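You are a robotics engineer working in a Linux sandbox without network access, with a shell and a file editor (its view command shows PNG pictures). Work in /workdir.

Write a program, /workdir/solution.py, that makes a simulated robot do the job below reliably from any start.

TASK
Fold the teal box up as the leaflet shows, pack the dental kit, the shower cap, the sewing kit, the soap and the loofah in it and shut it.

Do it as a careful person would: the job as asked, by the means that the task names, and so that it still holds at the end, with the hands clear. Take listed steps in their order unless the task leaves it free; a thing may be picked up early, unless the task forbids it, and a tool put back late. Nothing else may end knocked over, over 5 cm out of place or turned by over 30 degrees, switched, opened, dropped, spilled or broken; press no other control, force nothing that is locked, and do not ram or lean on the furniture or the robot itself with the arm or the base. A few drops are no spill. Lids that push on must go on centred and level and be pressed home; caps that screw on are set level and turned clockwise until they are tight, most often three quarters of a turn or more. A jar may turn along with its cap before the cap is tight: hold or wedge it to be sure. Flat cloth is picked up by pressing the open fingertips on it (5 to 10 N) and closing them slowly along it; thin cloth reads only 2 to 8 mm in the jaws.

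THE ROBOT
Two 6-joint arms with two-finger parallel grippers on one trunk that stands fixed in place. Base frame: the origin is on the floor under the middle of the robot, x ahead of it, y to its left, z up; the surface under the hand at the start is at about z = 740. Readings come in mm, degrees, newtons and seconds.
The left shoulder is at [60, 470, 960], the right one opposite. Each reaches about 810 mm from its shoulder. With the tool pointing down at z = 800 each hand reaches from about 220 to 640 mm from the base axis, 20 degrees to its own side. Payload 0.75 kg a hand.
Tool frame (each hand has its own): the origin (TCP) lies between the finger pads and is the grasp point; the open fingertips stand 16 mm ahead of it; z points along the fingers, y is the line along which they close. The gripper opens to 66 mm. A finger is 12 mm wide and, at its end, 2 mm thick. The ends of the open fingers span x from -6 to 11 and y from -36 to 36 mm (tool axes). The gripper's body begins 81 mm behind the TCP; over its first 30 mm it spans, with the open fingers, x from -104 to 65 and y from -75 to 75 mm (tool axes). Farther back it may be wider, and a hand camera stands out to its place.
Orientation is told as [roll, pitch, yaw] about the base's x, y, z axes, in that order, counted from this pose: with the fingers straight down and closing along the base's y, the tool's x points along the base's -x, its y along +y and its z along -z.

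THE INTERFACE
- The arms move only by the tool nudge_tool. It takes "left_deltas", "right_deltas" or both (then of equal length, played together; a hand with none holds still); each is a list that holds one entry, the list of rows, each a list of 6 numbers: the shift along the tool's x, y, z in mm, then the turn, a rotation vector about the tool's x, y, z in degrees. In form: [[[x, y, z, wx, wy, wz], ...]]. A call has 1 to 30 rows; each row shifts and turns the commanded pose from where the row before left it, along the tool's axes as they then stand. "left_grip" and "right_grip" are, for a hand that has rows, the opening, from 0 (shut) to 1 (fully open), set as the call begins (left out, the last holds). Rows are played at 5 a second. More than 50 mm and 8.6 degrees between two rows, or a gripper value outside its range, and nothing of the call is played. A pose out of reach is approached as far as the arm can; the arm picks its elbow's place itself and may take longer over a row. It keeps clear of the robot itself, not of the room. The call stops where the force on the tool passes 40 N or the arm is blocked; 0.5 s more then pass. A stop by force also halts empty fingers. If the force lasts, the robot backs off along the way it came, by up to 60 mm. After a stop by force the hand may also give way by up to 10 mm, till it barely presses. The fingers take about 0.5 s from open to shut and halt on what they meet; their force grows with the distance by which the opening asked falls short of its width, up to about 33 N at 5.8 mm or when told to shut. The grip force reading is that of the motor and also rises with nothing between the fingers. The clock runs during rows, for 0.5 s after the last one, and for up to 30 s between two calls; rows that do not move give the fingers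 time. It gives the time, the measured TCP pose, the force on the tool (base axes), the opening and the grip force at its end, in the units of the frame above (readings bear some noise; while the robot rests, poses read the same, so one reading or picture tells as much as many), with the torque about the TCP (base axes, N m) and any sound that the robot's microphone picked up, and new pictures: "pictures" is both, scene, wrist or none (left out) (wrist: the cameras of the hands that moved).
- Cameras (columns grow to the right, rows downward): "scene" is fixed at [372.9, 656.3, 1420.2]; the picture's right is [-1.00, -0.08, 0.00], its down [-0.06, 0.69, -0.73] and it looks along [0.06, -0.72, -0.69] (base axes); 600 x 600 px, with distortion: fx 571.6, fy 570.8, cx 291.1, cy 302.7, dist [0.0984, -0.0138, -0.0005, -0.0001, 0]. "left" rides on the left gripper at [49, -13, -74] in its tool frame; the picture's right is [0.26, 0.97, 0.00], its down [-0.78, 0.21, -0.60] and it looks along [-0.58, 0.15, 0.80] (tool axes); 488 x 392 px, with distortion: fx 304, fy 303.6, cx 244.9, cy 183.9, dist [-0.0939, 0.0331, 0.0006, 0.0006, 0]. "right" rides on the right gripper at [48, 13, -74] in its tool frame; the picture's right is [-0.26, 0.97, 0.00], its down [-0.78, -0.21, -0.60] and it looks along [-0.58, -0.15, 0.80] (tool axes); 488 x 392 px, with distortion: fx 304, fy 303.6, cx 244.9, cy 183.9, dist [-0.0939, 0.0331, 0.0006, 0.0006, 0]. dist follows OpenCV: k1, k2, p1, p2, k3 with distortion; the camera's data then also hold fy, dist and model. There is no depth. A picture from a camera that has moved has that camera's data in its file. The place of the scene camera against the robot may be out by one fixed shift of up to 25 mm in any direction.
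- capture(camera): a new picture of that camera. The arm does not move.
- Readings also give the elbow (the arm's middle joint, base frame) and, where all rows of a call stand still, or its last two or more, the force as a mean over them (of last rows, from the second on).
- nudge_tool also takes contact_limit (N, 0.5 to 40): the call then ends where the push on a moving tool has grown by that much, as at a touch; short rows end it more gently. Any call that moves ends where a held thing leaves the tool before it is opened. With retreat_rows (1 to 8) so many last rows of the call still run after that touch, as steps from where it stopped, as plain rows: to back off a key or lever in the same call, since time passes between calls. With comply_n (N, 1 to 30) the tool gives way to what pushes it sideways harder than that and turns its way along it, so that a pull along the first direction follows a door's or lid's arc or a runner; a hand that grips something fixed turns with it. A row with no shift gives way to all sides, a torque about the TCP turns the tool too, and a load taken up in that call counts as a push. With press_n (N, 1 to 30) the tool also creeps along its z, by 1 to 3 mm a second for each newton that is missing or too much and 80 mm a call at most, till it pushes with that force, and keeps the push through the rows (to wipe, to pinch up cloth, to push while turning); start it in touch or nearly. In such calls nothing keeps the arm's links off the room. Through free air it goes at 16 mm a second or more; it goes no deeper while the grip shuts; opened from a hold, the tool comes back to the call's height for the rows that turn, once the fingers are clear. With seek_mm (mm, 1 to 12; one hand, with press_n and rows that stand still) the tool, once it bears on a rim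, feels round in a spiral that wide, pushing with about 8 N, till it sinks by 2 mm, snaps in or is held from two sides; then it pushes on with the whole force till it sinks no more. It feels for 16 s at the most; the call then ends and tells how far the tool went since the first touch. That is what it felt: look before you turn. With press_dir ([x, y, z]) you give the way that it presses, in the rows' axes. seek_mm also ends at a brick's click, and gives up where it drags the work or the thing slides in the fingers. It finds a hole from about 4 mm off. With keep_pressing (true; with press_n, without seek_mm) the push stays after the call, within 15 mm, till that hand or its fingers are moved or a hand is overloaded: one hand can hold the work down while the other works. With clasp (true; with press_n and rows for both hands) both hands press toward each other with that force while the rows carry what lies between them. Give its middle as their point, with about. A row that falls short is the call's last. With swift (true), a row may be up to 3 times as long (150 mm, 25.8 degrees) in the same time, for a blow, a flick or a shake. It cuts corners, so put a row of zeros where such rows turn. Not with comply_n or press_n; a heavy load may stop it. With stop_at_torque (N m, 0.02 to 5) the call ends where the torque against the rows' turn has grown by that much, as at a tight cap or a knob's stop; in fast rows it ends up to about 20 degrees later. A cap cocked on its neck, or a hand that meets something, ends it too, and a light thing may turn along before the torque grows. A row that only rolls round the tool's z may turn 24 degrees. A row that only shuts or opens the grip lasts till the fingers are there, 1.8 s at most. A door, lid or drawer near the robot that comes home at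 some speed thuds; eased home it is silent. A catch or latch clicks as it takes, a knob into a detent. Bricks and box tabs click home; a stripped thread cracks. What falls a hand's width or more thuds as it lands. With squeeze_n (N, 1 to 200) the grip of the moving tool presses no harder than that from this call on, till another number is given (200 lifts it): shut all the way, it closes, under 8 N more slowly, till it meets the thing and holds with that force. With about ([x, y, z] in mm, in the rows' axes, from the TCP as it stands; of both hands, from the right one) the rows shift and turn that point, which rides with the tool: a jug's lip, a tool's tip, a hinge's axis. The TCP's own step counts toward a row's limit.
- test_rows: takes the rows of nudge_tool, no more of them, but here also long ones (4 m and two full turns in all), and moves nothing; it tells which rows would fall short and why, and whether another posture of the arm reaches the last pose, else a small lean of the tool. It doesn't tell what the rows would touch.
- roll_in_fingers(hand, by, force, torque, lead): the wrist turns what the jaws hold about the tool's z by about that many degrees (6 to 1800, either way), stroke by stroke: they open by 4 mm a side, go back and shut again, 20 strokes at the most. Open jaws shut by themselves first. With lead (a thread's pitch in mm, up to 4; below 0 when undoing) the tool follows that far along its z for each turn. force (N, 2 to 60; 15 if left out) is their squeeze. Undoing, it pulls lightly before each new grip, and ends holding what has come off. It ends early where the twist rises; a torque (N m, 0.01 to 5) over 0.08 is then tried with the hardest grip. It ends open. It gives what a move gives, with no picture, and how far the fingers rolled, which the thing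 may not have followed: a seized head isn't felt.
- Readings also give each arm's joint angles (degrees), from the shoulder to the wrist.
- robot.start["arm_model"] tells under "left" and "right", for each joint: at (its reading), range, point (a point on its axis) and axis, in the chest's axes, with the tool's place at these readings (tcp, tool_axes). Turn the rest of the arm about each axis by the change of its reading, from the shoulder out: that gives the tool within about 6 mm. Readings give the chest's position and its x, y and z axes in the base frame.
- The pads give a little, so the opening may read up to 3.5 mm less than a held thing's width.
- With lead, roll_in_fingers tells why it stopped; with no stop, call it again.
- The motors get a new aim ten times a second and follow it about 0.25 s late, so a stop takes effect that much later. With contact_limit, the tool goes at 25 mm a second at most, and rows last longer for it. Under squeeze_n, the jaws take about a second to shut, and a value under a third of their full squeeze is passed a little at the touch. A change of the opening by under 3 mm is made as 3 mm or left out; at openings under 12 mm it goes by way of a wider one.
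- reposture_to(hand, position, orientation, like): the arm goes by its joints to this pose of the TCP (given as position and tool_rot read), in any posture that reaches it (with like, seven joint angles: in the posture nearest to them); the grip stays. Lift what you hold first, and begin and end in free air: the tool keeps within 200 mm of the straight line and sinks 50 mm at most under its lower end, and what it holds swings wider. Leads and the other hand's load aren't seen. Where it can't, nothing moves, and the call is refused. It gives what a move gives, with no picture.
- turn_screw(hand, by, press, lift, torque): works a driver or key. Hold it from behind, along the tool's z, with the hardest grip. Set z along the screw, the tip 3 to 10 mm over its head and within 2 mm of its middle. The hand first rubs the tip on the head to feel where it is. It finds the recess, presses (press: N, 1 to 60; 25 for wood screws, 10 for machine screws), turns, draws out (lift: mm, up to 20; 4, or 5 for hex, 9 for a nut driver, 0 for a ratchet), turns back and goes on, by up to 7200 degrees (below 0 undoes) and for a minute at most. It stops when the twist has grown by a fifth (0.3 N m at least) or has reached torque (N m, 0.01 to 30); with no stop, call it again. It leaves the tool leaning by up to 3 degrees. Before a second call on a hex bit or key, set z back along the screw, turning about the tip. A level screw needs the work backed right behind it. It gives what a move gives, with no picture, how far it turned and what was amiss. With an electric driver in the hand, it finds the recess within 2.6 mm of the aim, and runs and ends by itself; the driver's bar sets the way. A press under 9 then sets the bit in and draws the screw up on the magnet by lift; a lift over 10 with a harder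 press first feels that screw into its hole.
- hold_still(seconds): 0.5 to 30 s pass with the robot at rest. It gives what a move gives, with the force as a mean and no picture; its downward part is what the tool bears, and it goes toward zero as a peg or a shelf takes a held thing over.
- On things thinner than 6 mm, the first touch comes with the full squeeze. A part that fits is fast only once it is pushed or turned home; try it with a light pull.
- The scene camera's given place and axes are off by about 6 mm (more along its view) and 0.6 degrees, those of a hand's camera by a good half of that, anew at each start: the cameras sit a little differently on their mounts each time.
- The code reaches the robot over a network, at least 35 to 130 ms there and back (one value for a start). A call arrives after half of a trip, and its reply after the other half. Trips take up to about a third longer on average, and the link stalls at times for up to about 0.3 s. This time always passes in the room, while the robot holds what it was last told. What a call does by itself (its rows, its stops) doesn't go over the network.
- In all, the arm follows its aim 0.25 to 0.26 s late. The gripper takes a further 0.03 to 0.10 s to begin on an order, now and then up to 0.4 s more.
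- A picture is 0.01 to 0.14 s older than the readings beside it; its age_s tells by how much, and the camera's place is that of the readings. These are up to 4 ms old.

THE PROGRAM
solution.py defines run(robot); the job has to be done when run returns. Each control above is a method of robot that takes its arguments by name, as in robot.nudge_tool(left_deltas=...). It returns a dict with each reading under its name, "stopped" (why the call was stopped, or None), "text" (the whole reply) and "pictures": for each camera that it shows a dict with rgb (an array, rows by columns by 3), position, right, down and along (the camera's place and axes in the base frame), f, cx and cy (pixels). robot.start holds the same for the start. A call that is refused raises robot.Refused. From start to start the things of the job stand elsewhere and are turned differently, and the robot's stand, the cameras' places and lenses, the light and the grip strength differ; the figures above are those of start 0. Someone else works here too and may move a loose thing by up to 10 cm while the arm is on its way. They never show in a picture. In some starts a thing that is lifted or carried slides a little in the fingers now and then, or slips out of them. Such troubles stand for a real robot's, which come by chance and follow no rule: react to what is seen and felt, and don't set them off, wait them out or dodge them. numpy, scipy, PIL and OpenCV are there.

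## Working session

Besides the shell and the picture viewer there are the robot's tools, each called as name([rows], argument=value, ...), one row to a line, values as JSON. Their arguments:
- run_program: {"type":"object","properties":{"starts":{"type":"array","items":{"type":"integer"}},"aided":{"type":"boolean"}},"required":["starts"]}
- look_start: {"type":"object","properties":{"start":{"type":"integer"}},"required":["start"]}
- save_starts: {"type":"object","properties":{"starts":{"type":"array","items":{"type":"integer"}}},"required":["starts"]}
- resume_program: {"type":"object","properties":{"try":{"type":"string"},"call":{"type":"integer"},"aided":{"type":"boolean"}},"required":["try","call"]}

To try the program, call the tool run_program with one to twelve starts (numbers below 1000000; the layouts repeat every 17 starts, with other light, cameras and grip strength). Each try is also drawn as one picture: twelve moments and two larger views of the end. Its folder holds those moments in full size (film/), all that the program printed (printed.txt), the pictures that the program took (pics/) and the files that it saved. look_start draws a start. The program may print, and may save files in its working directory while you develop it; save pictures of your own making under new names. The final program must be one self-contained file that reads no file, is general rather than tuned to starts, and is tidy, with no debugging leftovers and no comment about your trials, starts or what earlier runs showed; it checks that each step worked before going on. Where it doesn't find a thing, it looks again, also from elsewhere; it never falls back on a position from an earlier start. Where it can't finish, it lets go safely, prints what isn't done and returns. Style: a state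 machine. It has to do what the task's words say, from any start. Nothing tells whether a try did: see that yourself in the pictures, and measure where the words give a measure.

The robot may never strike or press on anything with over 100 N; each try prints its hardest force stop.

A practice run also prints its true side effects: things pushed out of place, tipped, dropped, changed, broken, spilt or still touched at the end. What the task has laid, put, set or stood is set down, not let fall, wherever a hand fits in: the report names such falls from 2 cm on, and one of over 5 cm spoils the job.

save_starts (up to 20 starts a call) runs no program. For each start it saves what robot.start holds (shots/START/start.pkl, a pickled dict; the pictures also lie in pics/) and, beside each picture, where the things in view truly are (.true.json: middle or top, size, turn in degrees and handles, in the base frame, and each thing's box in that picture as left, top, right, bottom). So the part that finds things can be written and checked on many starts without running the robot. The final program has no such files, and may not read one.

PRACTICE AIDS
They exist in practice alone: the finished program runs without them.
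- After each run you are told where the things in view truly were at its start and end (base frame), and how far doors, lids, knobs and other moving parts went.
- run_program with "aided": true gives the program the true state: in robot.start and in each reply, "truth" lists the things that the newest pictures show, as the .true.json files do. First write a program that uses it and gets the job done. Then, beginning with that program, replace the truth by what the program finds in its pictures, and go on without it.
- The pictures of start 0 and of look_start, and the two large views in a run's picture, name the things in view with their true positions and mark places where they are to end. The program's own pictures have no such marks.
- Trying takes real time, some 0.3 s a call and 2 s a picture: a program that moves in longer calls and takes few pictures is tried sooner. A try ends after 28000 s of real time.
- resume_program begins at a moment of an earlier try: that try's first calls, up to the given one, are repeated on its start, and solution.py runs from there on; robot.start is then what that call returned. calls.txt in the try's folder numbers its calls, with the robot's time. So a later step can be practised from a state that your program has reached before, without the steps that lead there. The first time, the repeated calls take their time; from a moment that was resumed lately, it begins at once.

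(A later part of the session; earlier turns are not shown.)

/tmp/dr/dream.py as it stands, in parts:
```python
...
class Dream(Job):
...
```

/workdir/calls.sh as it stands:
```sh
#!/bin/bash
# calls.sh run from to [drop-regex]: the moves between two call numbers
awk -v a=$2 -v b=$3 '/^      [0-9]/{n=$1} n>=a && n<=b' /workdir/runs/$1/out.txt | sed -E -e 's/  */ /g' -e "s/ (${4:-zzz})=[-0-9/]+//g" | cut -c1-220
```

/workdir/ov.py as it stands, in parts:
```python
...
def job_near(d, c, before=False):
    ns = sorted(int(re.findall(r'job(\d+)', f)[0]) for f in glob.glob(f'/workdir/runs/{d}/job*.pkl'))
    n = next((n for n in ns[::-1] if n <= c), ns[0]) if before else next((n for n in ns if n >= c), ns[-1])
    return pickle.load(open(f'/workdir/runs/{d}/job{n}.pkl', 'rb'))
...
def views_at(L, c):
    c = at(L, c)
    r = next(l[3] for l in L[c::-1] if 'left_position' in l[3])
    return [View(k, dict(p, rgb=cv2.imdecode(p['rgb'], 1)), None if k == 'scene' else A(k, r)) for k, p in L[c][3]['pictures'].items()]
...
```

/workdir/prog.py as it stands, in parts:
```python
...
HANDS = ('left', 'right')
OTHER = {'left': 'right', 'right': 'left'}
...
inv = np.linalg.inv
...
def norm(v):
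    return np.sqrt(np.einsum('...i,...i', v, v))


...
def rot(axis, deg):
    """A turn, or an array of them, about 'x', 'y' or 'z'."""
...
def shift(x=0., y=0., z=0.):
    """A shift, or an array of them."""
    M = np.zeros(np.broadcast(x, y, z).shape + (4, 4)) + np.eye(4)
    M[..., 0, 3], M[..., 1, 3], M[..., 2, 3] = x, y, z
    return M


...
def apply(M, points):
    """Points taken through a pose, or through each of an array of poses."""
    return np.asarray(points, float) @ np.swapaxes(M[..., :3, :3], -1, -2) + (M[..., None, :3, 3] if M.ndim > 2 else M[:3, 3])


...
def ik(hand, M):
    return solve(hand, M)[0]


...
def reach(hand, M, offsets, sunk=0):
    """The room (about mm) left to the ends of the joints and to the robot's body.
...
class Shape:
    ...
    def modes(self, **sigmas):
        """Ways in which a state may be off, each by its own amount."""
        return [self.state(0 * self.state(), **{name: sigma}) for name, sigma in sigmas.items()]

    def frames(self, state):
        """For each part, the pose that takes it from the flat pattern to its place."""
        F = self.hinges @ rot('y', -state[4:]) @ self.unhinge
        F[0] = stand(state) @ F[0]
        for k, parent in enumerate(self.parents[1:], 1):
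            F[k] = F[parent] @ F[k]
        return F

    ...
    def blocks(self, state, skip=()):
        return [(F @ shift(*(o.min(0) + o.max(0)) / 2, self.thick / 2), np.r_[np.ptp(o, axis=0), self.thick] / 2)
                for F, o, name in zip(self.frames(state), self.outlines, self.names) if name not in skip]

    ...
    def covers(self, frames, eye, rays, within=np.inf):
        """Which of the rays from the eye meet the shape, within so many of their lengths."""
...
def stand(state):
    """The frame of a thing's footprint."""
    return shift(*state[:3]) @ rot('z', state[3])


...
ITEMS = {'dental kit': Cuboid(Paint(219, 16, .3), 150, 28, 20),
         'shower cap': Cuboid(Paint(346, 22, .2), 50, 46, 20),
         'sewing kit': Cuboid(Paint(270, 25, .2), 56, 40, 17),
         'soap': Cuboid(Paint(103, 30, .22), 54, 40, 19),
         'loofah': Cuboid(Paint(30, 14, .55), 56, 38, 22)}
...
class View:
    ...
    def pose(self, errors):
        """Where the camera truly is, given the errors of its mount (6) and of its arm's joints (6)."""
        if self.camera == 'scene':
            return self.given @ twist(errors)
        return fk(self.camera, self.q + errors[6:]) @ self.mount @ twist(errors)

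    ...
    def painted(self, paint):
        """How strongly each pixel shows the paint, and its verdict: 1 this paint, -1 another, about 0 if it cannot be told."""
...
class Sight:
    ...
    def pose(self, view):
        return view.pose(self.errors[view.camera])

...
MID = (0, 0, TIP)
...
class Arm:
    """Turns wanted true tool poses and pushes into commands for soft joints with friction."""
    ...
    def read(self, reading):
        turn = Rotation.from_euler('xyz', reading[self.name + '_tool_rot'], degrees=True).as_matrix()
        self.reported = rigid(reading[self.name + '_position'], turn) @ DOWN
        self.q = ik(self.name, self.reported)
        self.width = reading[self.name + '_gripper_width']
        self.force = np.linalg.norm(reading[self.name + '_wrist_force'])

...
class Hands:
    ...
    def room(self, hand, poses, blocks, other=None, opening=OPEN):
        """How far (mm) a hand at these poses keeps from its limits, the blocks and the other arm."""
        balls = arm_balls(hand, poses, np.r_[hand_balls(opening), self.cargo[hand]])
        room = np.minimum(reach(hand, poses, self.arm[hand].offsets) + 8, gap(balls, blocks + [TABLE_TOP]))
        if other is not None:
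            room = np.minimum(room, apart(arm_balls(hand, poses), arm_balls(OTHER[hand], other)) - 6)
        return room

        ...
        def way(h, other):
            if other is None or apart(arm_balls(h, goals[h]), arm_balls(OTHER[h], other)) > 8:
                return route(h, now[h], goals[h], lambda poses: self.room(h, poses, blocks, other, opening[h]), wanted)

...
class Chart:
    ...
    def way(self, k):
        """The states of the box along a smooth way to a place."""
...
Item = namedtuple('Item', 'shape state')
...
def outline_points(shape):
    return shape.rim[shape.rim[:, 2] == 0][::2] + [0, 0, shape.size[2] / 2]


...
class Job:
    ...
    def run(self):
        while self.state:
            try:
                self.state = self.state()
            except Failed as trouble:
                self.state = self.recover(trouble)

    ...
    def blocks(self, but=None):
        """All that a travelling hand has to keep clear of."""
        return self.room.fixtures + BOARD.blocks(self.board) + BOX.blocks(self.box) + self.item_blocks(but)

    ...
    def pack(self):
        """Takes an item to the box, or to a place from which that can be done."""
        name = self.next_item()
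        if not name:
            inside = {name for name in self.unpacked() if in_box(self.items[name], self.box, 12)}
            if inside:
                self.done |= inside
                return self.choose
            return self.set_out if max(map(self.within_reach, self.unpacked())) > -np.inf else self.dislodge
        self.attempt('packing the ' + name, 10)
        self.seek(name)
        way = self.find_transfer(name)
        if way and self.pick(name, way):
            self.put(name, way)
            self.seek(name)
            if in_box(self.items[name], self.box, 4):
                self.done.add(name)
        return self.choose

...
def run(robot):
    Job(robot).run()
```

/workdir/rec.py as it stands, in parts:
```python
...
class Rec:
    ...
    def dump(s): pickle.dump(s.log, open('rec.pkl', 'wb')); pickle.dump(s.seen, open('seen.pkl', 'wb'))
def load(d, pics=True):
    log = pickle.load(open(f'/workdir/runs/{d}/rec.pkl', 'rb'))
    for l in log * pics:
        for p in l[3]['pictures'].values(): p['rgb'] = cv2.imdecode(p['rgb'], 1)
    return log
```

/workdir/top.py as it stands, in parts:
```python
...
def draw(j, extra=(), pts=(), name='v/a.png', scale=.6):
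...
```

```bash
cd /workdir && cat > pushes.py <<'E'
import sys,glob,pickle,re,numpy as np
from prog import *
np.set_printoptions(precision=2,suppress=True,linewidth=200)
D=[]
for d in sorted(sum((glob.glob('/workdir/runs/%s*'%a) for a in sys.argv[1:]),[])):
    T=open(d+'/out.txt').read()
    if 'make_room' not in T: continue
    L=pickle.load(open(d+'/rec.pkl','rb'))
    J=pickle.load(open(sorted(glob.glob(d+'/job*.pkl'),key=lambda f:int(re.findall(r'job(\d+)',f)[0]))[-1],'rb'))
    B=[(int(c),np.array(s.split(),float)) for c,s in re.findall(r'see (\d+) board \[([^]]*)\]',T)]
    for (c0,b0),(c1,b1) in zip(B,B[1:]):
        if c1-c0>20: continue
        for h in HANDS:
            P=[]
            for c,name,args,r,_ in L:
                if c0<c<c1 and h+'_deltas' in args:
                    a=Arm(h,r); a.offsets=J['hands'].arm[h].offsets; M=a.pose()
                    if apply(M,MID)[2]<750: P.append(M)
            if len(P)>3:
                F=inv(stand(np.r_[b0,0])); p=[apply(F@M,MID) for M in P]; R=(F@P[1])[:3,:3]
                mv=apply(F,b1[:3])[:2]
                print(d[14:],c0,h[0],'from',p[1].round(),'to',p[-1].round(),'moved',mv.round(),'turn %.1f'%(b1[3]-b0[3]),'z',R[:,2],'y',R[:,1],'x',R[:,0]); D.append((p[1],p[-1],mv,b1[3]-b0[3],R))
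pickle.dump(D,open('pushes.pkl','wb'))
E
python3 pushes.py 076 077 078 079 080 081 082 083
```

```text
077_start5 133 r from [ 25. 139.   3.] to [3. 6. 5.] moved [ -16. -123.] turn 0.5 z [ 0.34  0.37 -0.87] y [ 0.74 -0.67  0.  ] x [0.58 0.64 0.5 ]
077_start5 491 r from [ -16. -140.    3.] to [ -8. -10.   3.] moved [ 13. 118.] turn -0.4 z [ 0.37 -0.34 -0.86] y [-0.68 -0.74  0.  ] x [ 0.64 -0.58  0.5 ]Traceback (most recent call last):
  File "/workdir/pushes.py", line 6, in <module>
    T=open(d+'/out.txt').read()
      ~~~~^^^^^^^^^^^^^^
FileNotFoundError: [Errno 2] No such file or directory: '/workdir/runs/078_start13/out.txt'
```

```bash
cd /workdir && python3 pushes.py 076 077 079 080 082 083 2>&1 | cut -c1-170
```

```text
077_start5 133 r from [ 25. 139.   3.] to [3. 6. 5.] moved [ -16. -123.] turn 0.5 z [ 0.34  0.37 -0.87] y [ 0.74 -0.67  0.  ] x [0.58 0.64 0.5 ]
077_start5 491 r from [ -16. -140.    3.] to [ -8. -10.   3.] moved [ 13. 118.] turn -0.4 z [ 0.37 -0.34 -0.86] y [-0.68 -0.74  0.  ] x [ 0.64 -0.58  0.5 ]
079_start13 59 l from [-62. 134.   2.] to [-10.  20.   1.] moved [  40. -104.] turn 2.3 z [ 0.65 -0.15 -0.74] y [ 0.72 -0.18  0.67] x [0.23 0.97 0.01]
079_start13 489 r from [  47. -133.    5.] to [ 18. -24.   5.] moved [-35.  96.] turn 8.7 z [ 0.07  0.25 -0.97] y [-0.96  0.26  0.  ] x [-0.26 -0.93 -0.26]
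079_start6 63 r from [-110.   29.    1.] to [11. -8.  1.] moved [107. -12.] turn 6.6 z [ 0.06  0.5  -0.86] y [0.1  0.86 0.5 ] x [-0.99  0.12  0.  ]
079_start6 604 r from [109. -35.   1.] to [ 0. -5.  1.] moved [-96.  43.] turn -6.6 z [ 0.43  0.27 -0.86] y [ 0.52 -0.85 -0.  ] x [0.74 0.45 0.5 ]
079_start6 617 l from [ 36. 142.   1.] to [ 27. 126.   1.] moved [-1. -1.] turn -0.2 z [ 0.66 -0.08 -0.74] y [ 0.74 -0.09  0.67] x [ 0.12  0.99 -0.  ]
079_start6 630 l from [ 46. 135.   1.] to [ 37. 129.   4.] moved [-1. -4.] turn 0.1 z [ 0.67 -0.08 -0.74] y [ 0.73 -0.09  0.68] x [0.12 0.99 0.  ]
080_start19 59 r from [-103.   39.    1.] to [ 20. -11.  -0.] moved [113. -39.] turn -8.5 z [ 0.45  0.22 -0.87] y [ 0.43 -0.9  -0.  ] x [0.78 0.37 0.5 ]
080_start19 472 r from [107. -19.   2.] to [-15.  -4.  -0.] moved [-110.   29.] turn -6.3 z [ 0.13  0.66 -0.74] y [-0.14 -0.73 -0.67] x [ 0.98 -0.2   0.  ]
080_start29 79 l from [-103.   35.    4.] to [ 21. -11.   5.] moved [115. -19.] turn -6.9 z [ 0.51  0.02 -0.86] y [-0.03  1.    0.  ] x [-0.86 -0.03 -0.51]
080_start31 64 l from [-74. 135.   1.] to [-11.  23.   1.] moved [  57. -101.] turn 0.3 z [ 0.45 -0.22 -0.87] y [ 0.78 -0.38  0.5 ] x [ 0.44  0.9  -0.  ]
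080_start31 589 r from [  63. -133.    4.] to [ 16. -21.   4.] moved [-73.  88.] turn 12.1 z [ 0.11  0.23 -0.97] y [-0.43 -0.87 -0.26] x [ 0.9  -0.44  0.  ]
080_start31 603 r from [-105.  -44.    3.] to [-78. -28.   3.] moved [19.  9.] turn 0.8 z [ 0.16  0.2  -0.97] y [0.6  0.76 0.26] x [-0.78  0.62 -0.  ]
082_start39 131 r from [ 28. 138.  -0.] to [-1. 15. -1.] moved [ -13. -111.] turn 3.1 z [ 0.5   0.02 -0.86] y [0.86 0.04 0.5 ] x [-0.04  1.   -0.  ]
082_start40 63 r from [-109.   36.    1.] to [ 6. -4.  0.] moved [104. -16.] turn 8.1 z [ 0.06  0.5  -0.87] y [0.11 0.86 0.5 ] x [-0.99  0.12  0.  ]
082_start40 77 l from [-53. 136.   2.] to [-41. 113.   2.] moved [  4. -12.] turn 1.6 z [ 0.65 -0.17 -0.74] y [ 0.71 -0.19  0.68] x [0.26 0.97 0.  ]
082_start40 505 r from [108. -63.   2.] to [ -5. -15.   2.] moved [-101.   58.] turn -4.5 z [ 0.44  0.25 -0.86] y [ 0.48 -0.88 -0.  ] x [0.76 0.41 0.5 ]
082_start43 92 l from [-103.  -36.    7.] to [13.  8.  8.] moved [110.   5.] turn 3.5 z [ 0.47  0.19 -0.86] y [-0.39  0.92 -0.  ] x [-0.79 -0.34 -0.51]
082_start43 109 r from [ -41. -136.    0.] to [-40. -90.   0.] moved [17. 26.] turn -8.5 z [-0.   -0.01 -1.  ] y [-0.9   0.44 -0.  ] x [-0.44 -0.9   0.01]
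082_start43 651 r from [100.  48.   1.] to [-20.  -0.   1.] moved [-111.  -31.] turn 5.0 z [-0.32  0.59 -0.74] y [ 0.36 -0.65 -0.67] x [0.88 0.48 0.01]
082_start43 665 r from [103.  55.   1.] to [98. 45.  1.] moved [-2. -1.] turn 0.3 z [-0.26  0.62 -0.74] y [-0.29  0.69  0.67] x [-0.92 -0.39  0.  ]
082_start43 678 r from [101.  55.   1.] to [102.  45.   1.] moved [-2. -0.] turn 0.5 z [-0.26  0.62 -0.74] y [-0.29  0.69  0.67] x [-0.92 -0.39  0.  ]
083_start39 144 r from [ 24. 138.   2.] to [-1.  2. -0.] moved [ -18. -128.] turn 0.9 z [ 0.33  0.37 -0.87] y [ 0.74 -0.67  0.  ] x [0.58 0.64 0.5 ]
083_start40 63 r from [-109.   38.    2.] to [11. -3.  1.] moved [108. -23.] turn 5.0 z [ 0.06  0.5  -0.87] y [0.1  0.86 0.5 ] x [-0.99  0.11 -0.  ]
083_start40 492 r from [105. -36.   6.] to [-9. -7.  1.] moved [-103.   40.] turn -6.8 z [ 0.42  0.28 -0.86] y [ 0.55 -0.84 -0.  ] x [0.73 0.47 0.5 ]
083_start43 91 l from [-104.  -36.    6.] to [17.  7.  7.] moved [112.  10.] turn 4.6 z [ 0.47  0.19 -0.86] y [-0.38  0.92 -0.  ] x [-0.8  -0.33 -0.51]
083_start43 107 r from [ -38. -136.    2.] to [ -39. -100.    3.] moved [ 2. 23.] turn -2.5 z [-0.08  0.25 -0.97] y [-0.95 -0.31  0.  ] x [ 0.29 -0.92 -0.26]
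083_start43 551 r from [111.  23.   1.] to [ -0. -10.   1.] moved [-94. -12.] turn -4.0 z [-0.23  0.63 -0.74] y [ 0.27 -0.69 -0.67] x [0.94 0.35 0.01]
083_start43 566 r from [102.  47.   1.] to [96. 37.  1.] moved [-4. -0.] turn 0.8 z [-0.28  0.61 -0.74] y [-0.31  0.68  0.67] x [-0.91 -0.41  0.  ]
083_start43 579 r from [107.  57.   1.] to [100.  48.   1.] moved [-1. -0.] turn 0.1 z [-0.27  0.62 -0.74] y [-0.29  0.68  0.67] x [-0.92 -0.39  0.  ]
083_start43 592 r from [101.  57.   1.] to [98. 47.  1.] moved [-2. -0.] turn 0.5 z [-0.27  0.62 -0.74] y [-0.29  0.68  0.67] x [-0.92 -0.4   0.  ]
083_start46 80 l from [-103.   38.    5.] to [ 19. -13.   9.] moved [113. -14.] turn -6.0 z [ 0.5   0.02 -0.86] y [-0.03  1.    0.  ] x [-0.86 -0.02 -0.5 ]
```

```bash
cd /workdir && cat > t3.py <<'E'
import pickle
from prog import *
np.set_printoptions(precision=1,suppress=True,linewidth=200)
D=[d for d in pickle.load(open('pushes.pkl','rb')) if norm(d[2])>50]
def sim(p0,p1,c,mu,r=5):
    s=np.zeros(3); half=np.array([90,120.]); ax=np.argmax(abs(p0[:2])-half); sg=np.sign(p0[ax]); base=(0 if sg<0 else 180)+90*ax; a=half[ax]
    n=60; d=(p1-p0)[:2]/n
    for i in range(1,n+1):
        R=rot('z',base+s[2])[:2,:2]; q=(p0[:2]+d*i-s[:2])@R; v=d@R; pen=q[0]+a+r; o=q[1]
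        if pen>0:
            tp=v[1]/v[0]; t=np.clip((tp*(c*c+o*o)-a*o)/(c*c+a*a-tp*o*a),-mu,mu); k=pen/(1+o*(a*t+o)/c/c)
            s+=k*np.r_[R@[1,t],-np.degrees((a*t+o)/c/c)]
    return s,rot('z',base)[:3,0]
for c in (70,90,110,130,150,180):
    out=[]
    for p0,p1,mv,turn,R in D:
        E=[(norm((sim(p0,p1,c,mu)[0]-np.r_[mv,turn])*[1,1,2]),mu) for mu in np.arange(0,.85,.05)]
        out.append(min(E))
    out=np.array(out); print(c,out[:,0].mean(),out[:,0].round(),(out[:,1]*100).round())
    if c==130: keep=out
for (p0,p1,mv,turn,R),(e,mu) in zip(D,keep):
    n=sim(p0,p1,130,0)[1]; print('%.0f %.2f'%(e,mu),n@R,np.r_[mv,turn],*[sim(p0,p1,130,m)[0] for m in(.15,.35,.8)])
E
python3 t3.py
```

```text
70 10.676749591893516 [ 9.  8.  6.  4. 16. 14. 14. 10.  4.  2. 32. 10. 24. 15. 11. 14.  6. 18.  6.  8.  4.  2.] [15. 15. 35. 25. 20. 35. 20. 20.  5. 55. 50. 15. 30. 60.  0. 20. 20. 30. 35.  0. 15.  0.]
90 10.29614728154388 [ 8.  6.  4.  8. 16. 16. 15. 12.  7.  2. 33.  9. 23. 11.  6.  7.  6. 17.  8.  3.  5.  4.] [15. 15. 35. 25. 15. 35. 25. 20.  5. 55. 50. 15. 25. 55.  0. 20. 15. 25. 35.  0. 15.  0.]
110 10.205240426543485 [ 7.  5.  2. 10. 16. 17. 16. 14.  9.  2. 35.  9. 21. 10.  3.  3.  6. 15. 11.  2.  6.  6.] [15. 15. 35. 25. 15. 35. 30. 20. 10. 55. 50. 15. 20. 55.  0. 20. 15. 25. 30.  0. 15.  5.]
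130 10.529183110697986 [ 6.  5.  1. 13. 15. 18. 16. 15. 10.  2. 36.  9. 20. 10.  2.  3.  6. 14. 13.  3.  7.  8.] [15. 10. 35. 25. 15. 35. 30. 15. 10. 55. 50. 15. 20. 55.  0. 20. 15. 25. 30.  5. 15.  5.]
150 10.9750848610591 [ 6.  5.  1. 14. 15. 18. 17. 16. 11.  2. 37.  9. 20. 11.  3.  4.  6. 13. 14.  4.  7.  9.] [15. 10. 35. 35. 15. 30. 30. 15. 15. 60. 50. 15. 20. 50.  0. 25. 15. 25. 30.  5. 15. 10.]
180 11.492621320216902 [ 6.  5.  2. 15. 15. 19. 17. 17. 12.  2. 38.  8. 19. 12.  5.  6.  6. 13. 15.  6.  8. 10.] [15. 10. 35. 30. 10. 30. 30. 15. 15. 60. 45. 10. 15. 50.  0. 25. 15. 20. 30.  5. 15. 10.]
6 0.15 [-0.6  0.7 -0.4] [ -16.1 -123.1    0.5] [ -19.1 -118.5   -1.1] [ -21.5 -118.6   -0.6] [ -21.5 -118.6   -0.6]
5 0.10 [-0.6 -0.7 -0.3] [ 12.8 117.7  -0.4] [ 11.5 114.1  -1.8] [ 11.5 114.1  -1.8] [ 11.5 114.1  -1.8]
1 0.35 [-1.   0.2  0.2] [  40.1 -104.1    2.3] [  22.8 -102.6    5.9] [  39.4 -103.3    2.4] [  48.9 -104.8    0.5]
13 0.25 [-0.9  0.3  0.3] [-34.7  95.9   8.7] [-20.2  98.3   5.3] [-32.1  99.1   2.7] [-32.1  99.1   2.7]
15 0.15 [-1.   0.1  0.1] [107.3 -12.4   6.6] [106.  -17.3  -0.5] [106.6 -30.8   1.1] [106.6 -30.8   1.1]
18 0.35 [-0.7 -0.5 -0.4] [-96.1  42.6  -6.6] [-93.6  17.1  -2.9] [-93.8  28.5  -1.4] [-93.8  28.5  -1.4]
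16 0.30 [0.8 0.4 0.5] [113.4 -38.7  -8.5] [114.8 -21.1  -2. ] [115.1 -40.7   0. ] [115.4 -45.6   0.6]
15 0.15 [-1.   0.1 -0.1] [-109.5   29.1   -6.3] [-109.4   16.5   -1.9] [-109.4   16.5   -1.9] [-109.4   16.5   -1.9]
10 0.10 [-0.9 -0.   0.5] [115.4 -19.   -6.9] [115.9 -20.6  -1.5] [116.4 -40.3   0.5] [116.5 -42.    0.7]
2 0.55 [-0.9  0.4  0.2] [  57.3 -100.7    0.3] [ 23.3 -98.8   6.9] [ 39.5 -99.2   3.4] [  57.3 -102.1   -0.1]
36 0.50 [-0.4 -0.9  0.2] [-73.   88.3  12.1] [-22.8 100.    6.8] [-39.2 100.8   3.3] [-47.3 101.9   1.7]
9 0.15 [-1. -0. -0.] [ -12.7 -111.5    3.1] [ -17.5 -109.8   -0.5] [ -23.8 -110.3    0.9] [ -23.8 -110.3    0.9]
20 0.20 [-1.   0.1  0.1] [103.9 -16.4   8.1] [100.9 -18.   -2. ] [101.4 -35.1   0.2] [101.4 -35.1   0.2]
10 0.55 [-0.8 -0.5 -0.4] [-100.7   57.9   -4.5] [-95.5  22.7  -8. ] [-94.8  39.2  -5.8] [-95.   49.7  -4.6]
2 0.00 [-0.8 -0.4  0.5] [110.2   5.5   3.5] [107.3  19.2   1.7] [107.8  37.5  -0.4] [108.   40.1  -0.7]
3 0.20 [-0.9 -0.4  0.3] [-110.8  -31.1    5. ] [-112.9  -24.2    5.3] [-112.4  -43.4    3.2] [-112.5  -50.     2.7]
6 0.15 [-0.6  0.7 -0.4] [ -18.1 -128.2    0.9] [ -19.1 -122.6   -0.3] [ -22.3 -122.8    0.3] [ -22.3 -122.8    0.3]
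14 0.25 [-1.   0.1  0.1] [108.  -23.3   5. ] [105.3 -19.3  -2.5] [105.7 -37.3  -0.4] [105.7 -37.4  -0.4]
13 0.30 [-0.7 -0.5 -0.4] [-102.9   40.    -6.8] [-102.1   19.7   -4.1] [-102.    30.4   -2.8] [-102.    30.4   -2.8]
3 0.05 [-0.8 -0.4  0.5] [112.2   9.8   4.6] [111.1  20.2   2.1] [111.5  39.1   0.1] [111.6  39.8  -0. ]
7 0.15 [-0.9 -0.3  0.2] [-93.8 -11.8  -4. ] [-95.2 -14.2  -0.9] [-95.8 -25.   -2.4] [-95.8 -25.   -2.4]
8 0.05 [-0.9 -0.   0.5] [112.8 -13.7  -6. ] [113.8 -20.5  -1.5] [114.2 -40.    0.5] [114.7 -46.    1.2]
```

```bash
cd /workdir && cp -r src src_083 && cat > t2.py <<'E'
from dream import *
import __main__, top
__main__.Dream=Dream; __main__.Robot=Robot
j = pickle.load(open('/workdir/dreams/6.pkl', 'rb')); j.state=j.choose; j.log=[]
j.items = {k: Item(ITEMS[k], s.state) for k, s in j.items.items()}
put=Dream.put
def p(s,n,way):
    old=s.items[n].state; put(s,n,way); print(n,old,'goal',way.goal[:3,3],way.direct,'->',s.items[n].state, s.box[:4])
    if s.tries['packing the '+n]>2:
        pose=way.goal@way.grip
        shape=ITEMS[n]; points = apply(inv(way.grip), outline_points(shape)[::2]); s.hands.cargo[way.hand] = np.c_[points, np.full(len(points), 10)]
        print([ (z,s.hands.room(way.hand,(shift(z=z)@pose)[None],s.blocks(n),s.hands.arm[OTHER[way.hand]].aim,way.width), reach(way.hand,shift(z=z)@pose,0), ik(way.hand,shift(z=z)@pose)) for z in (45,70,100)])
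        pose=stand(old)@way.grip
        print([ (z,s.hands.room(way.hand,(shift(z=z)@pose)[None],s.blocks(n),s.hands.arm[OTHER[way.hand]].aim,way.width), reach(way.hand,shift(z=z)@pose,0), ik(way.hand,shift(z=z)@pose)) for z in (45,70,100)])
        cv2.imwrite('v/a.png',top.draw(s)); sys.exit()
Dream.put=p
j.run()
E
python3 t2.py
```

```text
dental kit [ 444. -116.  748.  142.    0.] goal [349. 111. 743.] True -> [349. 111. 743.  98.   0.] [290. 103. 740. 278.]
sewing kit [457. -22. 748. 142.   0.] goal [311.  70. 743.] True -> [311.  70. 743.  98.   0.] [290. 103. 740. 278.]
soap [587. -12. 748. 142.   0.] goal [288. 145. 743.] True -> [587. -12. 748. 142.   0.] [290. 103. 740. 278.]
soap [587. -12. 748. 142.   0.] goal [288. 145. 743.] True -> [587. -12. 748. 142.   0.] [290. 103. 740. 278.]
soap [587. -12. 748. 142.   0.] goal [288. 145. 743.] True -> [587. -12. 748. 142.   0.] [290. 103. 740. 278.]
[(45, array([28.]), np.float64(51.67033599077594), array([ 64.,  54.,  60.,  31.,  40., -54.])), (70, array([38.]), np.float64(53.260077080276574), array([ 64.,  51.,  60.,  30.,  42., -52.])), (100, array([50.]), np.float64(50.605254776994116), array([ 64.,  49.,  58.,  28.,  45., -49.]))]
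[(45, array([32.]), np.float64(26.376834577056), array([ 39.,  61.,  45.,  12.,  40., -20.])), (70, array([32.]), np.float64(25.23361172074101), array([ 39.,  58.,  44.,  12.,  42., -19.])), (100, array([22.]), np.float64(22.4492323825109), array([ 39.,  56.,  43.,  11.,  46., -18.]))]
```

View /workdir/v/a.png

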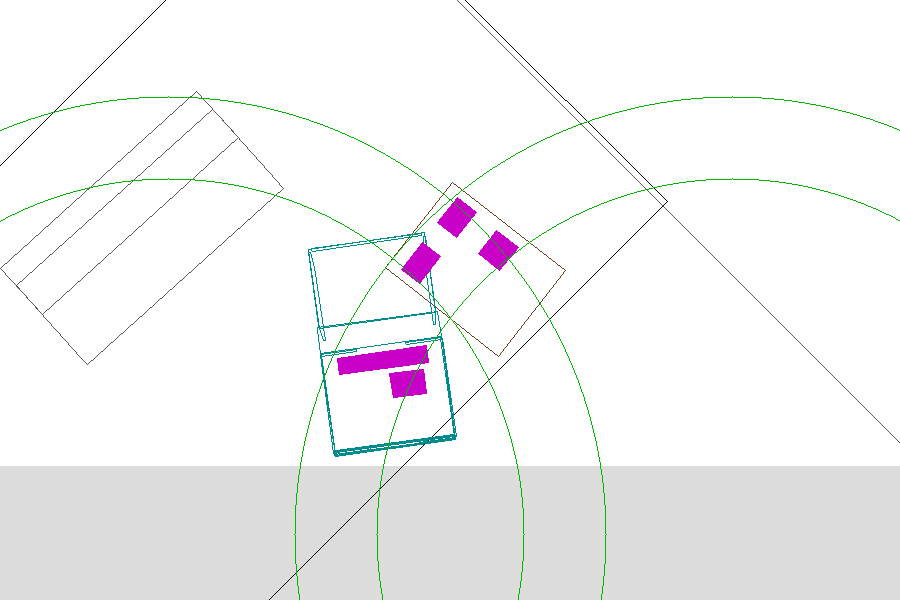

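```bash
cd /workdir && cat vb.py; cat > pur.py <<'E'
from ov import *
def parts(sight,views,state):
    out=[]
    for view in views:
        pose, verdict = sight.pose(view), view.painted(BOX.paint)[1][2::6, 2::6]
        y, x = np.nonzero(verdict)
        rays = np.c_[6 * x + 2, 6 * y + 2, np.ones(len(x))] @ (pose[:3, :3] @ inv(view.K)).T
        c=BOX.covers(BOX.frames(state), pose[:3, 3], rays); v=verdict[y,x]
        out.append(((v[c]>0).sum(),(v[c]<0).sum(),(v[~c]>0).sum()))
    return np.array(out)
for d in sorted(sum((glob.glob('runs/%s*'%a) for a in sys.argv[1:]),[])):
    d=d[5:]; L=rec.load(d,False); S=pickle.load(open(f'runs/{d}/seen.pkl','rb')); R=[]
    for c,n,old,riv,kind in S:
        if kind=='look':
            J=job_near(d,c)
            if J['calls']-c>8: continue
            V=sum((views_at(L,k) for k in range(c-n+1,c+1)),[]); p=parts(J['sight'],V,J['box']); t=p.sum(0)
            pts=J['sight'].fit(BOX,V,J['box'],BOX.modes(x=1,y=1),(3,))[2]
            R.append((round(t[0]/(t[0]+t[1]+1),2),c,int(t[0]),pts))
    print(d,'pur',[tuple(map(float,r)) for r in sorted(R)[:3]],'min pos',min(r[2] for r in R),'min pts',sorted((r[3],r[1]) for r in R)[:3],flush=True)
E
python3 pur.py 083 082
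```

```text
"""vb.py run[:call,call]... : every box sighting again, offline; prints those that are off"""
import sys, os
os.environ['OMP_NUM_THREADS'] = os.environ['OPENBLAS_NUM_THREADS'] = '1'
from ov import *
from multiprocessing import Pool
def cases(d, only=()):
    L = rec.load(d, False)
    for c, n, box, rivals, *kind in pickle.load(open(f'/workdir/runs/{d}/seen.pkl', 'rb')):
        if only and c not in only: continue
        j = Job.__new__(Job); j.__dict__.update(job_near(d, c - 1, True)); j.box = box; j.doubted = BOX.state(); j.items = {k: Item(ITEMS[k], s) for k, s in j.items.items()}
        caps = [l[0] for l in L if l[1] == 'capture' and l[0] <= c][-n:]
        tb, T = true_box(L, c, box); b = T['teal box']
        def err(s, b=b, tb=tb): return np.r_[apply(BOX.frames(s)[0], (0, 0, 1.5))[:2] - b['centre'][:2], wrap(s[3] - b['yaw']), s[4] - b['tilt'], (s - tb)[5:]]
        yield c, j, [v for k in caps for v in views_at(L, k)], rivals or kind == ['look'] and [box], err
def one(arg):
    d, _, only = arg.partition(':'); R = []; t = time.time()
    for c, j, V, rivals, err in cases(d, list(map(int, only.split(','))) if only else ()):
        old = err(j.box); said = j.watch_box(V, rivals) if rivals or not hasattr(j, 'check_box') else bool(j.check_box(V))
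        R.append((c, bool(rivals), old, err(j.box), said))
    mid = np.median([r[3][:3] for r in R], 0) * (not only); off = lambda e: norm((e[:3] - mid) * [1, 1, 2]); out = []
    for c, riv, a, b, said in R:
        if off(b) > 5 or only or said is False: out.append('   %d %s %.0f -> %.0f %s %s' % (c, 'look' if riv else 'check', off(a), off(b), ' '.join('%s%+.0f' % (devjob.short(n), x) for n, x in zip(['tilt'] + BOX.names[1:], b[3:]) if abs(x) > 12), 'MOVED' * (said is False)))
    return '\n'.join(['%s n %d mid %s look %s check %s %.0fs' % (d, len(R), mid, *[np.percentile([off(r[3]) for r in R if r[1] == k] or [0], [50, 90]) for k in (1, 0)], time.time() - t)] + out)
if __name__ == '__main__':
    args = [a for p in sys.argv[1:] for a in ([p] if ':' in p else sorted(os.path.basename(f) for f in glob.glob('runs/' + p + '*')))]
    for s in Pool(2).imap(one, args): print(s, flush=True)
082_start34 pur [(0.7, 597.0, 2258.0, 243.0), (0.77, 611.0, 3144.0, 206.0), (0.78, 593.0, 2688.0, 277.0)] min pos 1634 min pts [(153, 425), (164, 320), (180, 304)]
082_start37 pur [(0.95, 58.0, 3293.0, 286.0), (0.97, 102.0, 3125.0, 255.0), (0.97, 302.0, 2825.0, 209.0)] min pos 2374 min pts [(159, 453), (161, 489), (171, 199)]
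082_start39 pur [(0.89, 511.0, 2794.0, 67.0), (0.91, 180.0, 3557.0, 167.0), (0.91, 318.0, 2765.0, 204.0)] min pos 2765 min pts [(67, 511), (131, 235), (166, 207)]
082_start40 pur [(0.4, 744.0, 1107.0, 190.0), (0.55, 756.0, 1599.0, 279.0), (0.61, 773.0, 1337.0, 171.0)] min pos 1107 min pts [(169, 501), (171, 773), (173, 323)]
082_start43 pur [(0.68, 867.0, 2102.0, 297.0), (0.71, 832.0, 2470.0, 276.0), (0.78, 827.0, 2705.0, 264.0)] min pos 1272 min pts [(139, 284), (140, 196), (154, 248)]
082_start44 pur [(0.66, 758.0, 1972.0, 236.0), (0.82, 628.0, 2362.0, 270.0), (0.82, 772.0, 3317.0, 237.0)] min pos 1972 min pts [(149, 230), (157, 205), (158, 379)]
082_start46 pur [(0.84, 75.0, 3525.0, 169.0), (0.94, 40.0, 4098.0, 294.0)] min pos 3525 min pts [(169, 75), (294, 40)]
082_start50 pur [(0.75, 602.0, 2600.0, 320.0), (0.78, 309.0, 2309.0, 198.0), (0.8, 579.0, 2994.0, 299.0)] min pos 1582 min pts [(151, 324), (162, 101), (185, 57)]
083_start17 pur [(0.73, 566.0, 2386.0, 210.0), (0.75, 550.0, 2253.0, 175.0), (0.77, 554.0, 2432.0, 146.0)] min pos 1295 min pts [(104, 151), (145, 527), (146, 554)]
083_start37 pur [(0.73, 626.0, 2470.0, 242.0), (0.76, 649.0, 2448.0, 237.0), (0.76, 654.0, 2853.0, 276.0)] min pos 1424 min pts [(183, 249), (195, 604), (210, 323)]
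083_start39 pur [(0.21, 547.0, 553.0, 43.0), (0.25, 601.0, 968.0, 40.0), (0.26, 531.0, 754.0, 40.0)] min pos 553 min pts [(32, 635), (39, 565), (40, 531)]
083_start40 pur [(0.7, 599.0, 1673.0, 297.0), (0.72, 650.0, 2310.0, 294.0), (0.77, 471.0, 1958.0, 256.0)] min pos 1483 min pts [(147, 120), (211, 145), (223, 577)]
083_start43 pur [(0.7, 717.0, 2463.0, 273.0), (0.71, 739.0, 2309.0, 275.0), (0.73, 745.0, 2537.0, 233.0)] min pos 1446 min pts [(182, 281), (194, 244), (205, 217)]
083_start44 pur [(0.66, 714.0, 2843.0, 215.0), (0.67, 701.0, 2162.0, 202.0), (0.75, 697.0, 2948.0, 246.0)] min pos 1720 min pts [(159, 202), (165, 178), (170, 527)]
083_start46 pur [(0.73, 598.0, 2594.0, 299.0), (0.74, 386.0, 3042.0, 156.0), (0.77, 431.0, 2516.0, 204.0)] min pos 2318 min pts [(156, 386), (186, 239), (191, 187)]
083_start50 pur [(0.72, 610.0, 2308.0, 343.0), (0.74, 586.0, 2384.0, 305.0), (0.75, 100.0, 2648.0, 240.0)] min pos 1487 min pts [(153, 309), (188, 55), (190, 150)]
```

```bash
cd /workdir && for f in runs/08[023]*/out.txt runs/079*/out.txt; do awk '/^== .*fold back/{f=1} f&&/see.*box/{print; exit}' $f | grep -o 'ba=[0-9/]*'; done | tr '\n' ' '; echo; ./calls.sh 083_start43 745 798 | sed -E 's/ (fr|to|in|R|L|rfe|rbe|lfe|lbe)=[0-9]+//g' | cut -c1-190
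```

```text
ba=36/35 ba=34/36 ba=34/35 ba=34/34 ba=34/35 ba=33/35 ba=34/34 ba=35/35 ba=33/34 ba=35/35 ba=35/36 ba=37/36 ba=35/35 ba=35/35 ba=34/35 ba=35/35 ba=35/35 ba=36/36 ba=38/36 ba=35/35 ba=35/35 
 746 L[43 245 171] e[-2 0 0] F[7 -3 0] g66 318,144,741/7/0 ba=34 fl=58 rw=97 lw=98
 748 R[-16 -80 84] e[-1 -2 -4] F[4 6 -7] g0 318,144,741/7/0 fl=58 rw=97 lw=98
 752 R[-16 -78 68] e[-1 1 0] F[-3 -5 4] g0 318,144,741/7/0 fl=58 rw=97 lw=98
 753 R[-13 -80 60] e[2 -1 1] F[-2 -3 4] g0 318,144,741/7/0 fl=58 rw=97 lw=98
 754 R[-15 -78 59] e[0 1 1] F[-2 -4 4] g0 318,144,741/7/0 fl=58 rw=97 lw=98
 755 R[-17 -78 54] e[-2 1 -4] F[3 2 19] g0 318,141,742/7/0 fl=58 rw=97 lw=98
 757 L[159 2 171] e[1 1 0] F[-1 -6 -2] g66 R[-164 62 54] e[1 2 -4] F[2 -2 20] g0 318,141,742/7/0 fl=58 rw=97 lw=98
 758 L[158 2 90] e[-1 2 -2] F[-1 -1 3] g66 R[-164 62 54] e[1 2 -4] F[2 -2 18] g0 318,141,742/7/0 fl=58 rw=97 lw=98
 759 L[-141 0 140] e[2 0 0] F[10 5 1] g66 R[-164 62 54] e[1 2 -4] F[0 -1 20] g0 318,141,742/7/0 li=52 fl=58 rw=97 lw=98
 760 L[-121 0 127] e[2 2 0] F[-8 -6 1] g66 R[-164 62 54] e[1 2 -4] F[0 1 22] g0 318,141,741/7/0 li=58 fl=69 rw=97 lw=98
 761 L[-120 -2 116] e[2 -2 -1] F[3 6 1] g58 R[-164 62 54] e[1 2 -4] F[3 -1 20] g0 318,141,741/7/0 li=67 fl=84 rw=97 lw=98
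 762 L[-118 -3 109] e[2 -3 -1] F[0 4 3] g50 R[-164 62 54] e[1 2 -4] F[2 0 23] g0 318,141,741/7/0 li=69 fl=113 rw=97 lw=98
 763 L[-120 -2 101] e[3 -3 -1] F[4 4 2] g49 R[-164 62 54] e[1 2 -4] F[2 0 22] g0 318,141,741/7/0 li=71 fl=114 rw=97 lw=98
 764 L[-125 -2 90] e[3 -3 0] F[5 4 2] g49 R[-164 62 54] e[1 2 -4] F[1 1 22] g0 318,141,741/7/0 li=75 fl=113 rw=96 lw=97
 765 L[-130 -2 68] e[2 -4 1] F[9 6 1] g50 R[-164 62 54] e[1 2 -4] F[2 1 21] g0 318,141,741/7/0 li=83 fl=112 rw=96 lw=97
 766 L[-142 -3 71] e[0 -4 3] F[-6 -7 3] g66 R[-164 62 54] e[1 2 -5] F[-3 2 23] g0 318,141,741/7/0 li=83 fl=108 rw=96 lw=97
 767 L[-143 -4 74] e[0 -4 4] F[-4 -6 6] g66 R[-164 62 54] e[1 2 -5] F[-4 2 22] g0 318,141,741/7/0 li=84 fl=108 rw=96 lw=97
 768 R[-165 61 55] e[0 1 -3] F[-1 1 0] g0 320,142,742/6/0 li=85 fl=98 rw=96 lw=97
 STOP out of reach
 769 R[-197 82 90] e[0 0 0] F[6 -6 -8] g0 319,142,741/6/0 li=85 fl=92 rw=96 lw=97
shut: out of reach
 770 L[41 -67 77] e[-4 -6 3] F[-5 6 2] g66 319,142,741/6/0 li=85 fl=92 rw=96 lw=97
 771 L[40 -66 113] e[-5 -6 -1] F[0 -1 -4] g66 319,142,741/6/0 li=85 fl=92 rw=96 lw=97
 773 L[188 85 178] e[0 4 1] F[1 0 3] g66 R[-114 -89 231] e[-9 2 11] F[-1 -9 -2] g66 319,142,741/6/0 li=85 fl=92 rw=96 lw=97
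 see 777 box [320.2 146. 6. 0. ] err [1.2 4. ] -0.0 tilt 0 moved 7/90/95/84 ba=91/87 li=82/85 fl=91/92/90/90/89 rw=99/96/90/90/89 lw=98/97
== 777 t1315 real1926 fold shut left margin 21
 778 R[-17 -79 87] e[-2 -1 -2] F[1 1 3] g0 319,142,741/6/0 ba=87 li=85 fl=92 rw=96 lw=97
 779 L[44 -61 135] e[-1 0 -2] F[-7 9 -1] g66 319,142,741/6/0 ba=87 li=85 fl=92 rw=96 lw=97
 783 R[-12 -79 70] e[3 0 2] F[-2 -4 5] g0 319,142,741/6/0 ba=87 li=88 fl=90 rw=96 lw=97
 784 R[-17 -77 60] e[-2 1 1] F[-1 -2 4] g0 319,142,741/6/0 ba=87 li=91 fl=88 rw=96 lw=97
 785 R[-18 -79 53] e[-3 0 -5] F[3 2 19] g0 319,142,742/6/0 ba=88 li=93 fl=86 rw=96 lw=97
 787 L[-147 1 135] e[0 1 -2] F[7 7 -1] g66 R[-165 63 53] e[0 3 -5] F[2 -2 19] g0 319,142,742/6/0 ba=88 li=93 fl=86 rw=96 lw=97
 788 L[-147 2 92] e[0 1 0] F[-1 -1 2] g66 R[-165 63 53] e[0 3 -5] F[2 -2 19] g0 319,142,742/6/0 ba=88 li=93 fl=86 rw=96 lw=97
 789 L[-142 1 68] e[2 1 -1] F[-2 -1 2] g66 R[-165 63 53] e[0 3 -5] F[2 -2 20] g0 319,142,742/6/0 ba=88 li=93 fl=86 rw=96 lw=97
 790 R[-164 63 56] e[1 3 -3] F[-2 0 3] g0 319,142,742/6/0 ba=88 li=93 fl=86 rw=96 lw=97
 STOP out of reach
 791 R[-188 77 77] e[0 0 0] F[6 -6 -6] g0 319,142,742/6/0 ba=88 li=93 fl=86 rw=96 lw=97
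shut: out of reach
 792 L[43 -54 67] e[-1 1 -2] F[2 -3 3] g66 319,142,742/6/0 ba=88 li=93 fl=86 rw=96 lw=97
 793 L[43 -54 113] e[-1 1 -1] F[0 -1 -5] g66 319,142,742/6/0 ba=88 li=93 fl=86 rw=96 lw=97
 794 L[185 84 175] e[-3 0 -2] F[10 -8 -1] g66 R[-108 -93 230] e[-7 1 11] F[-2 -4 0] g66 319,142,742/6/0 ba=88 li=93 fl=86 rw=96 lw=97
 see 798 box [317.6 145.3 5.8 0. ] err [-1.4 3.3] -0.2 tilt 0 moved 3/90/95/84 ba=91/88 li=88/93 fl=90/86/90/90/90 rw=93/96/90/90/89 lw=94/97
== 798 t1343 real1961 finish
```

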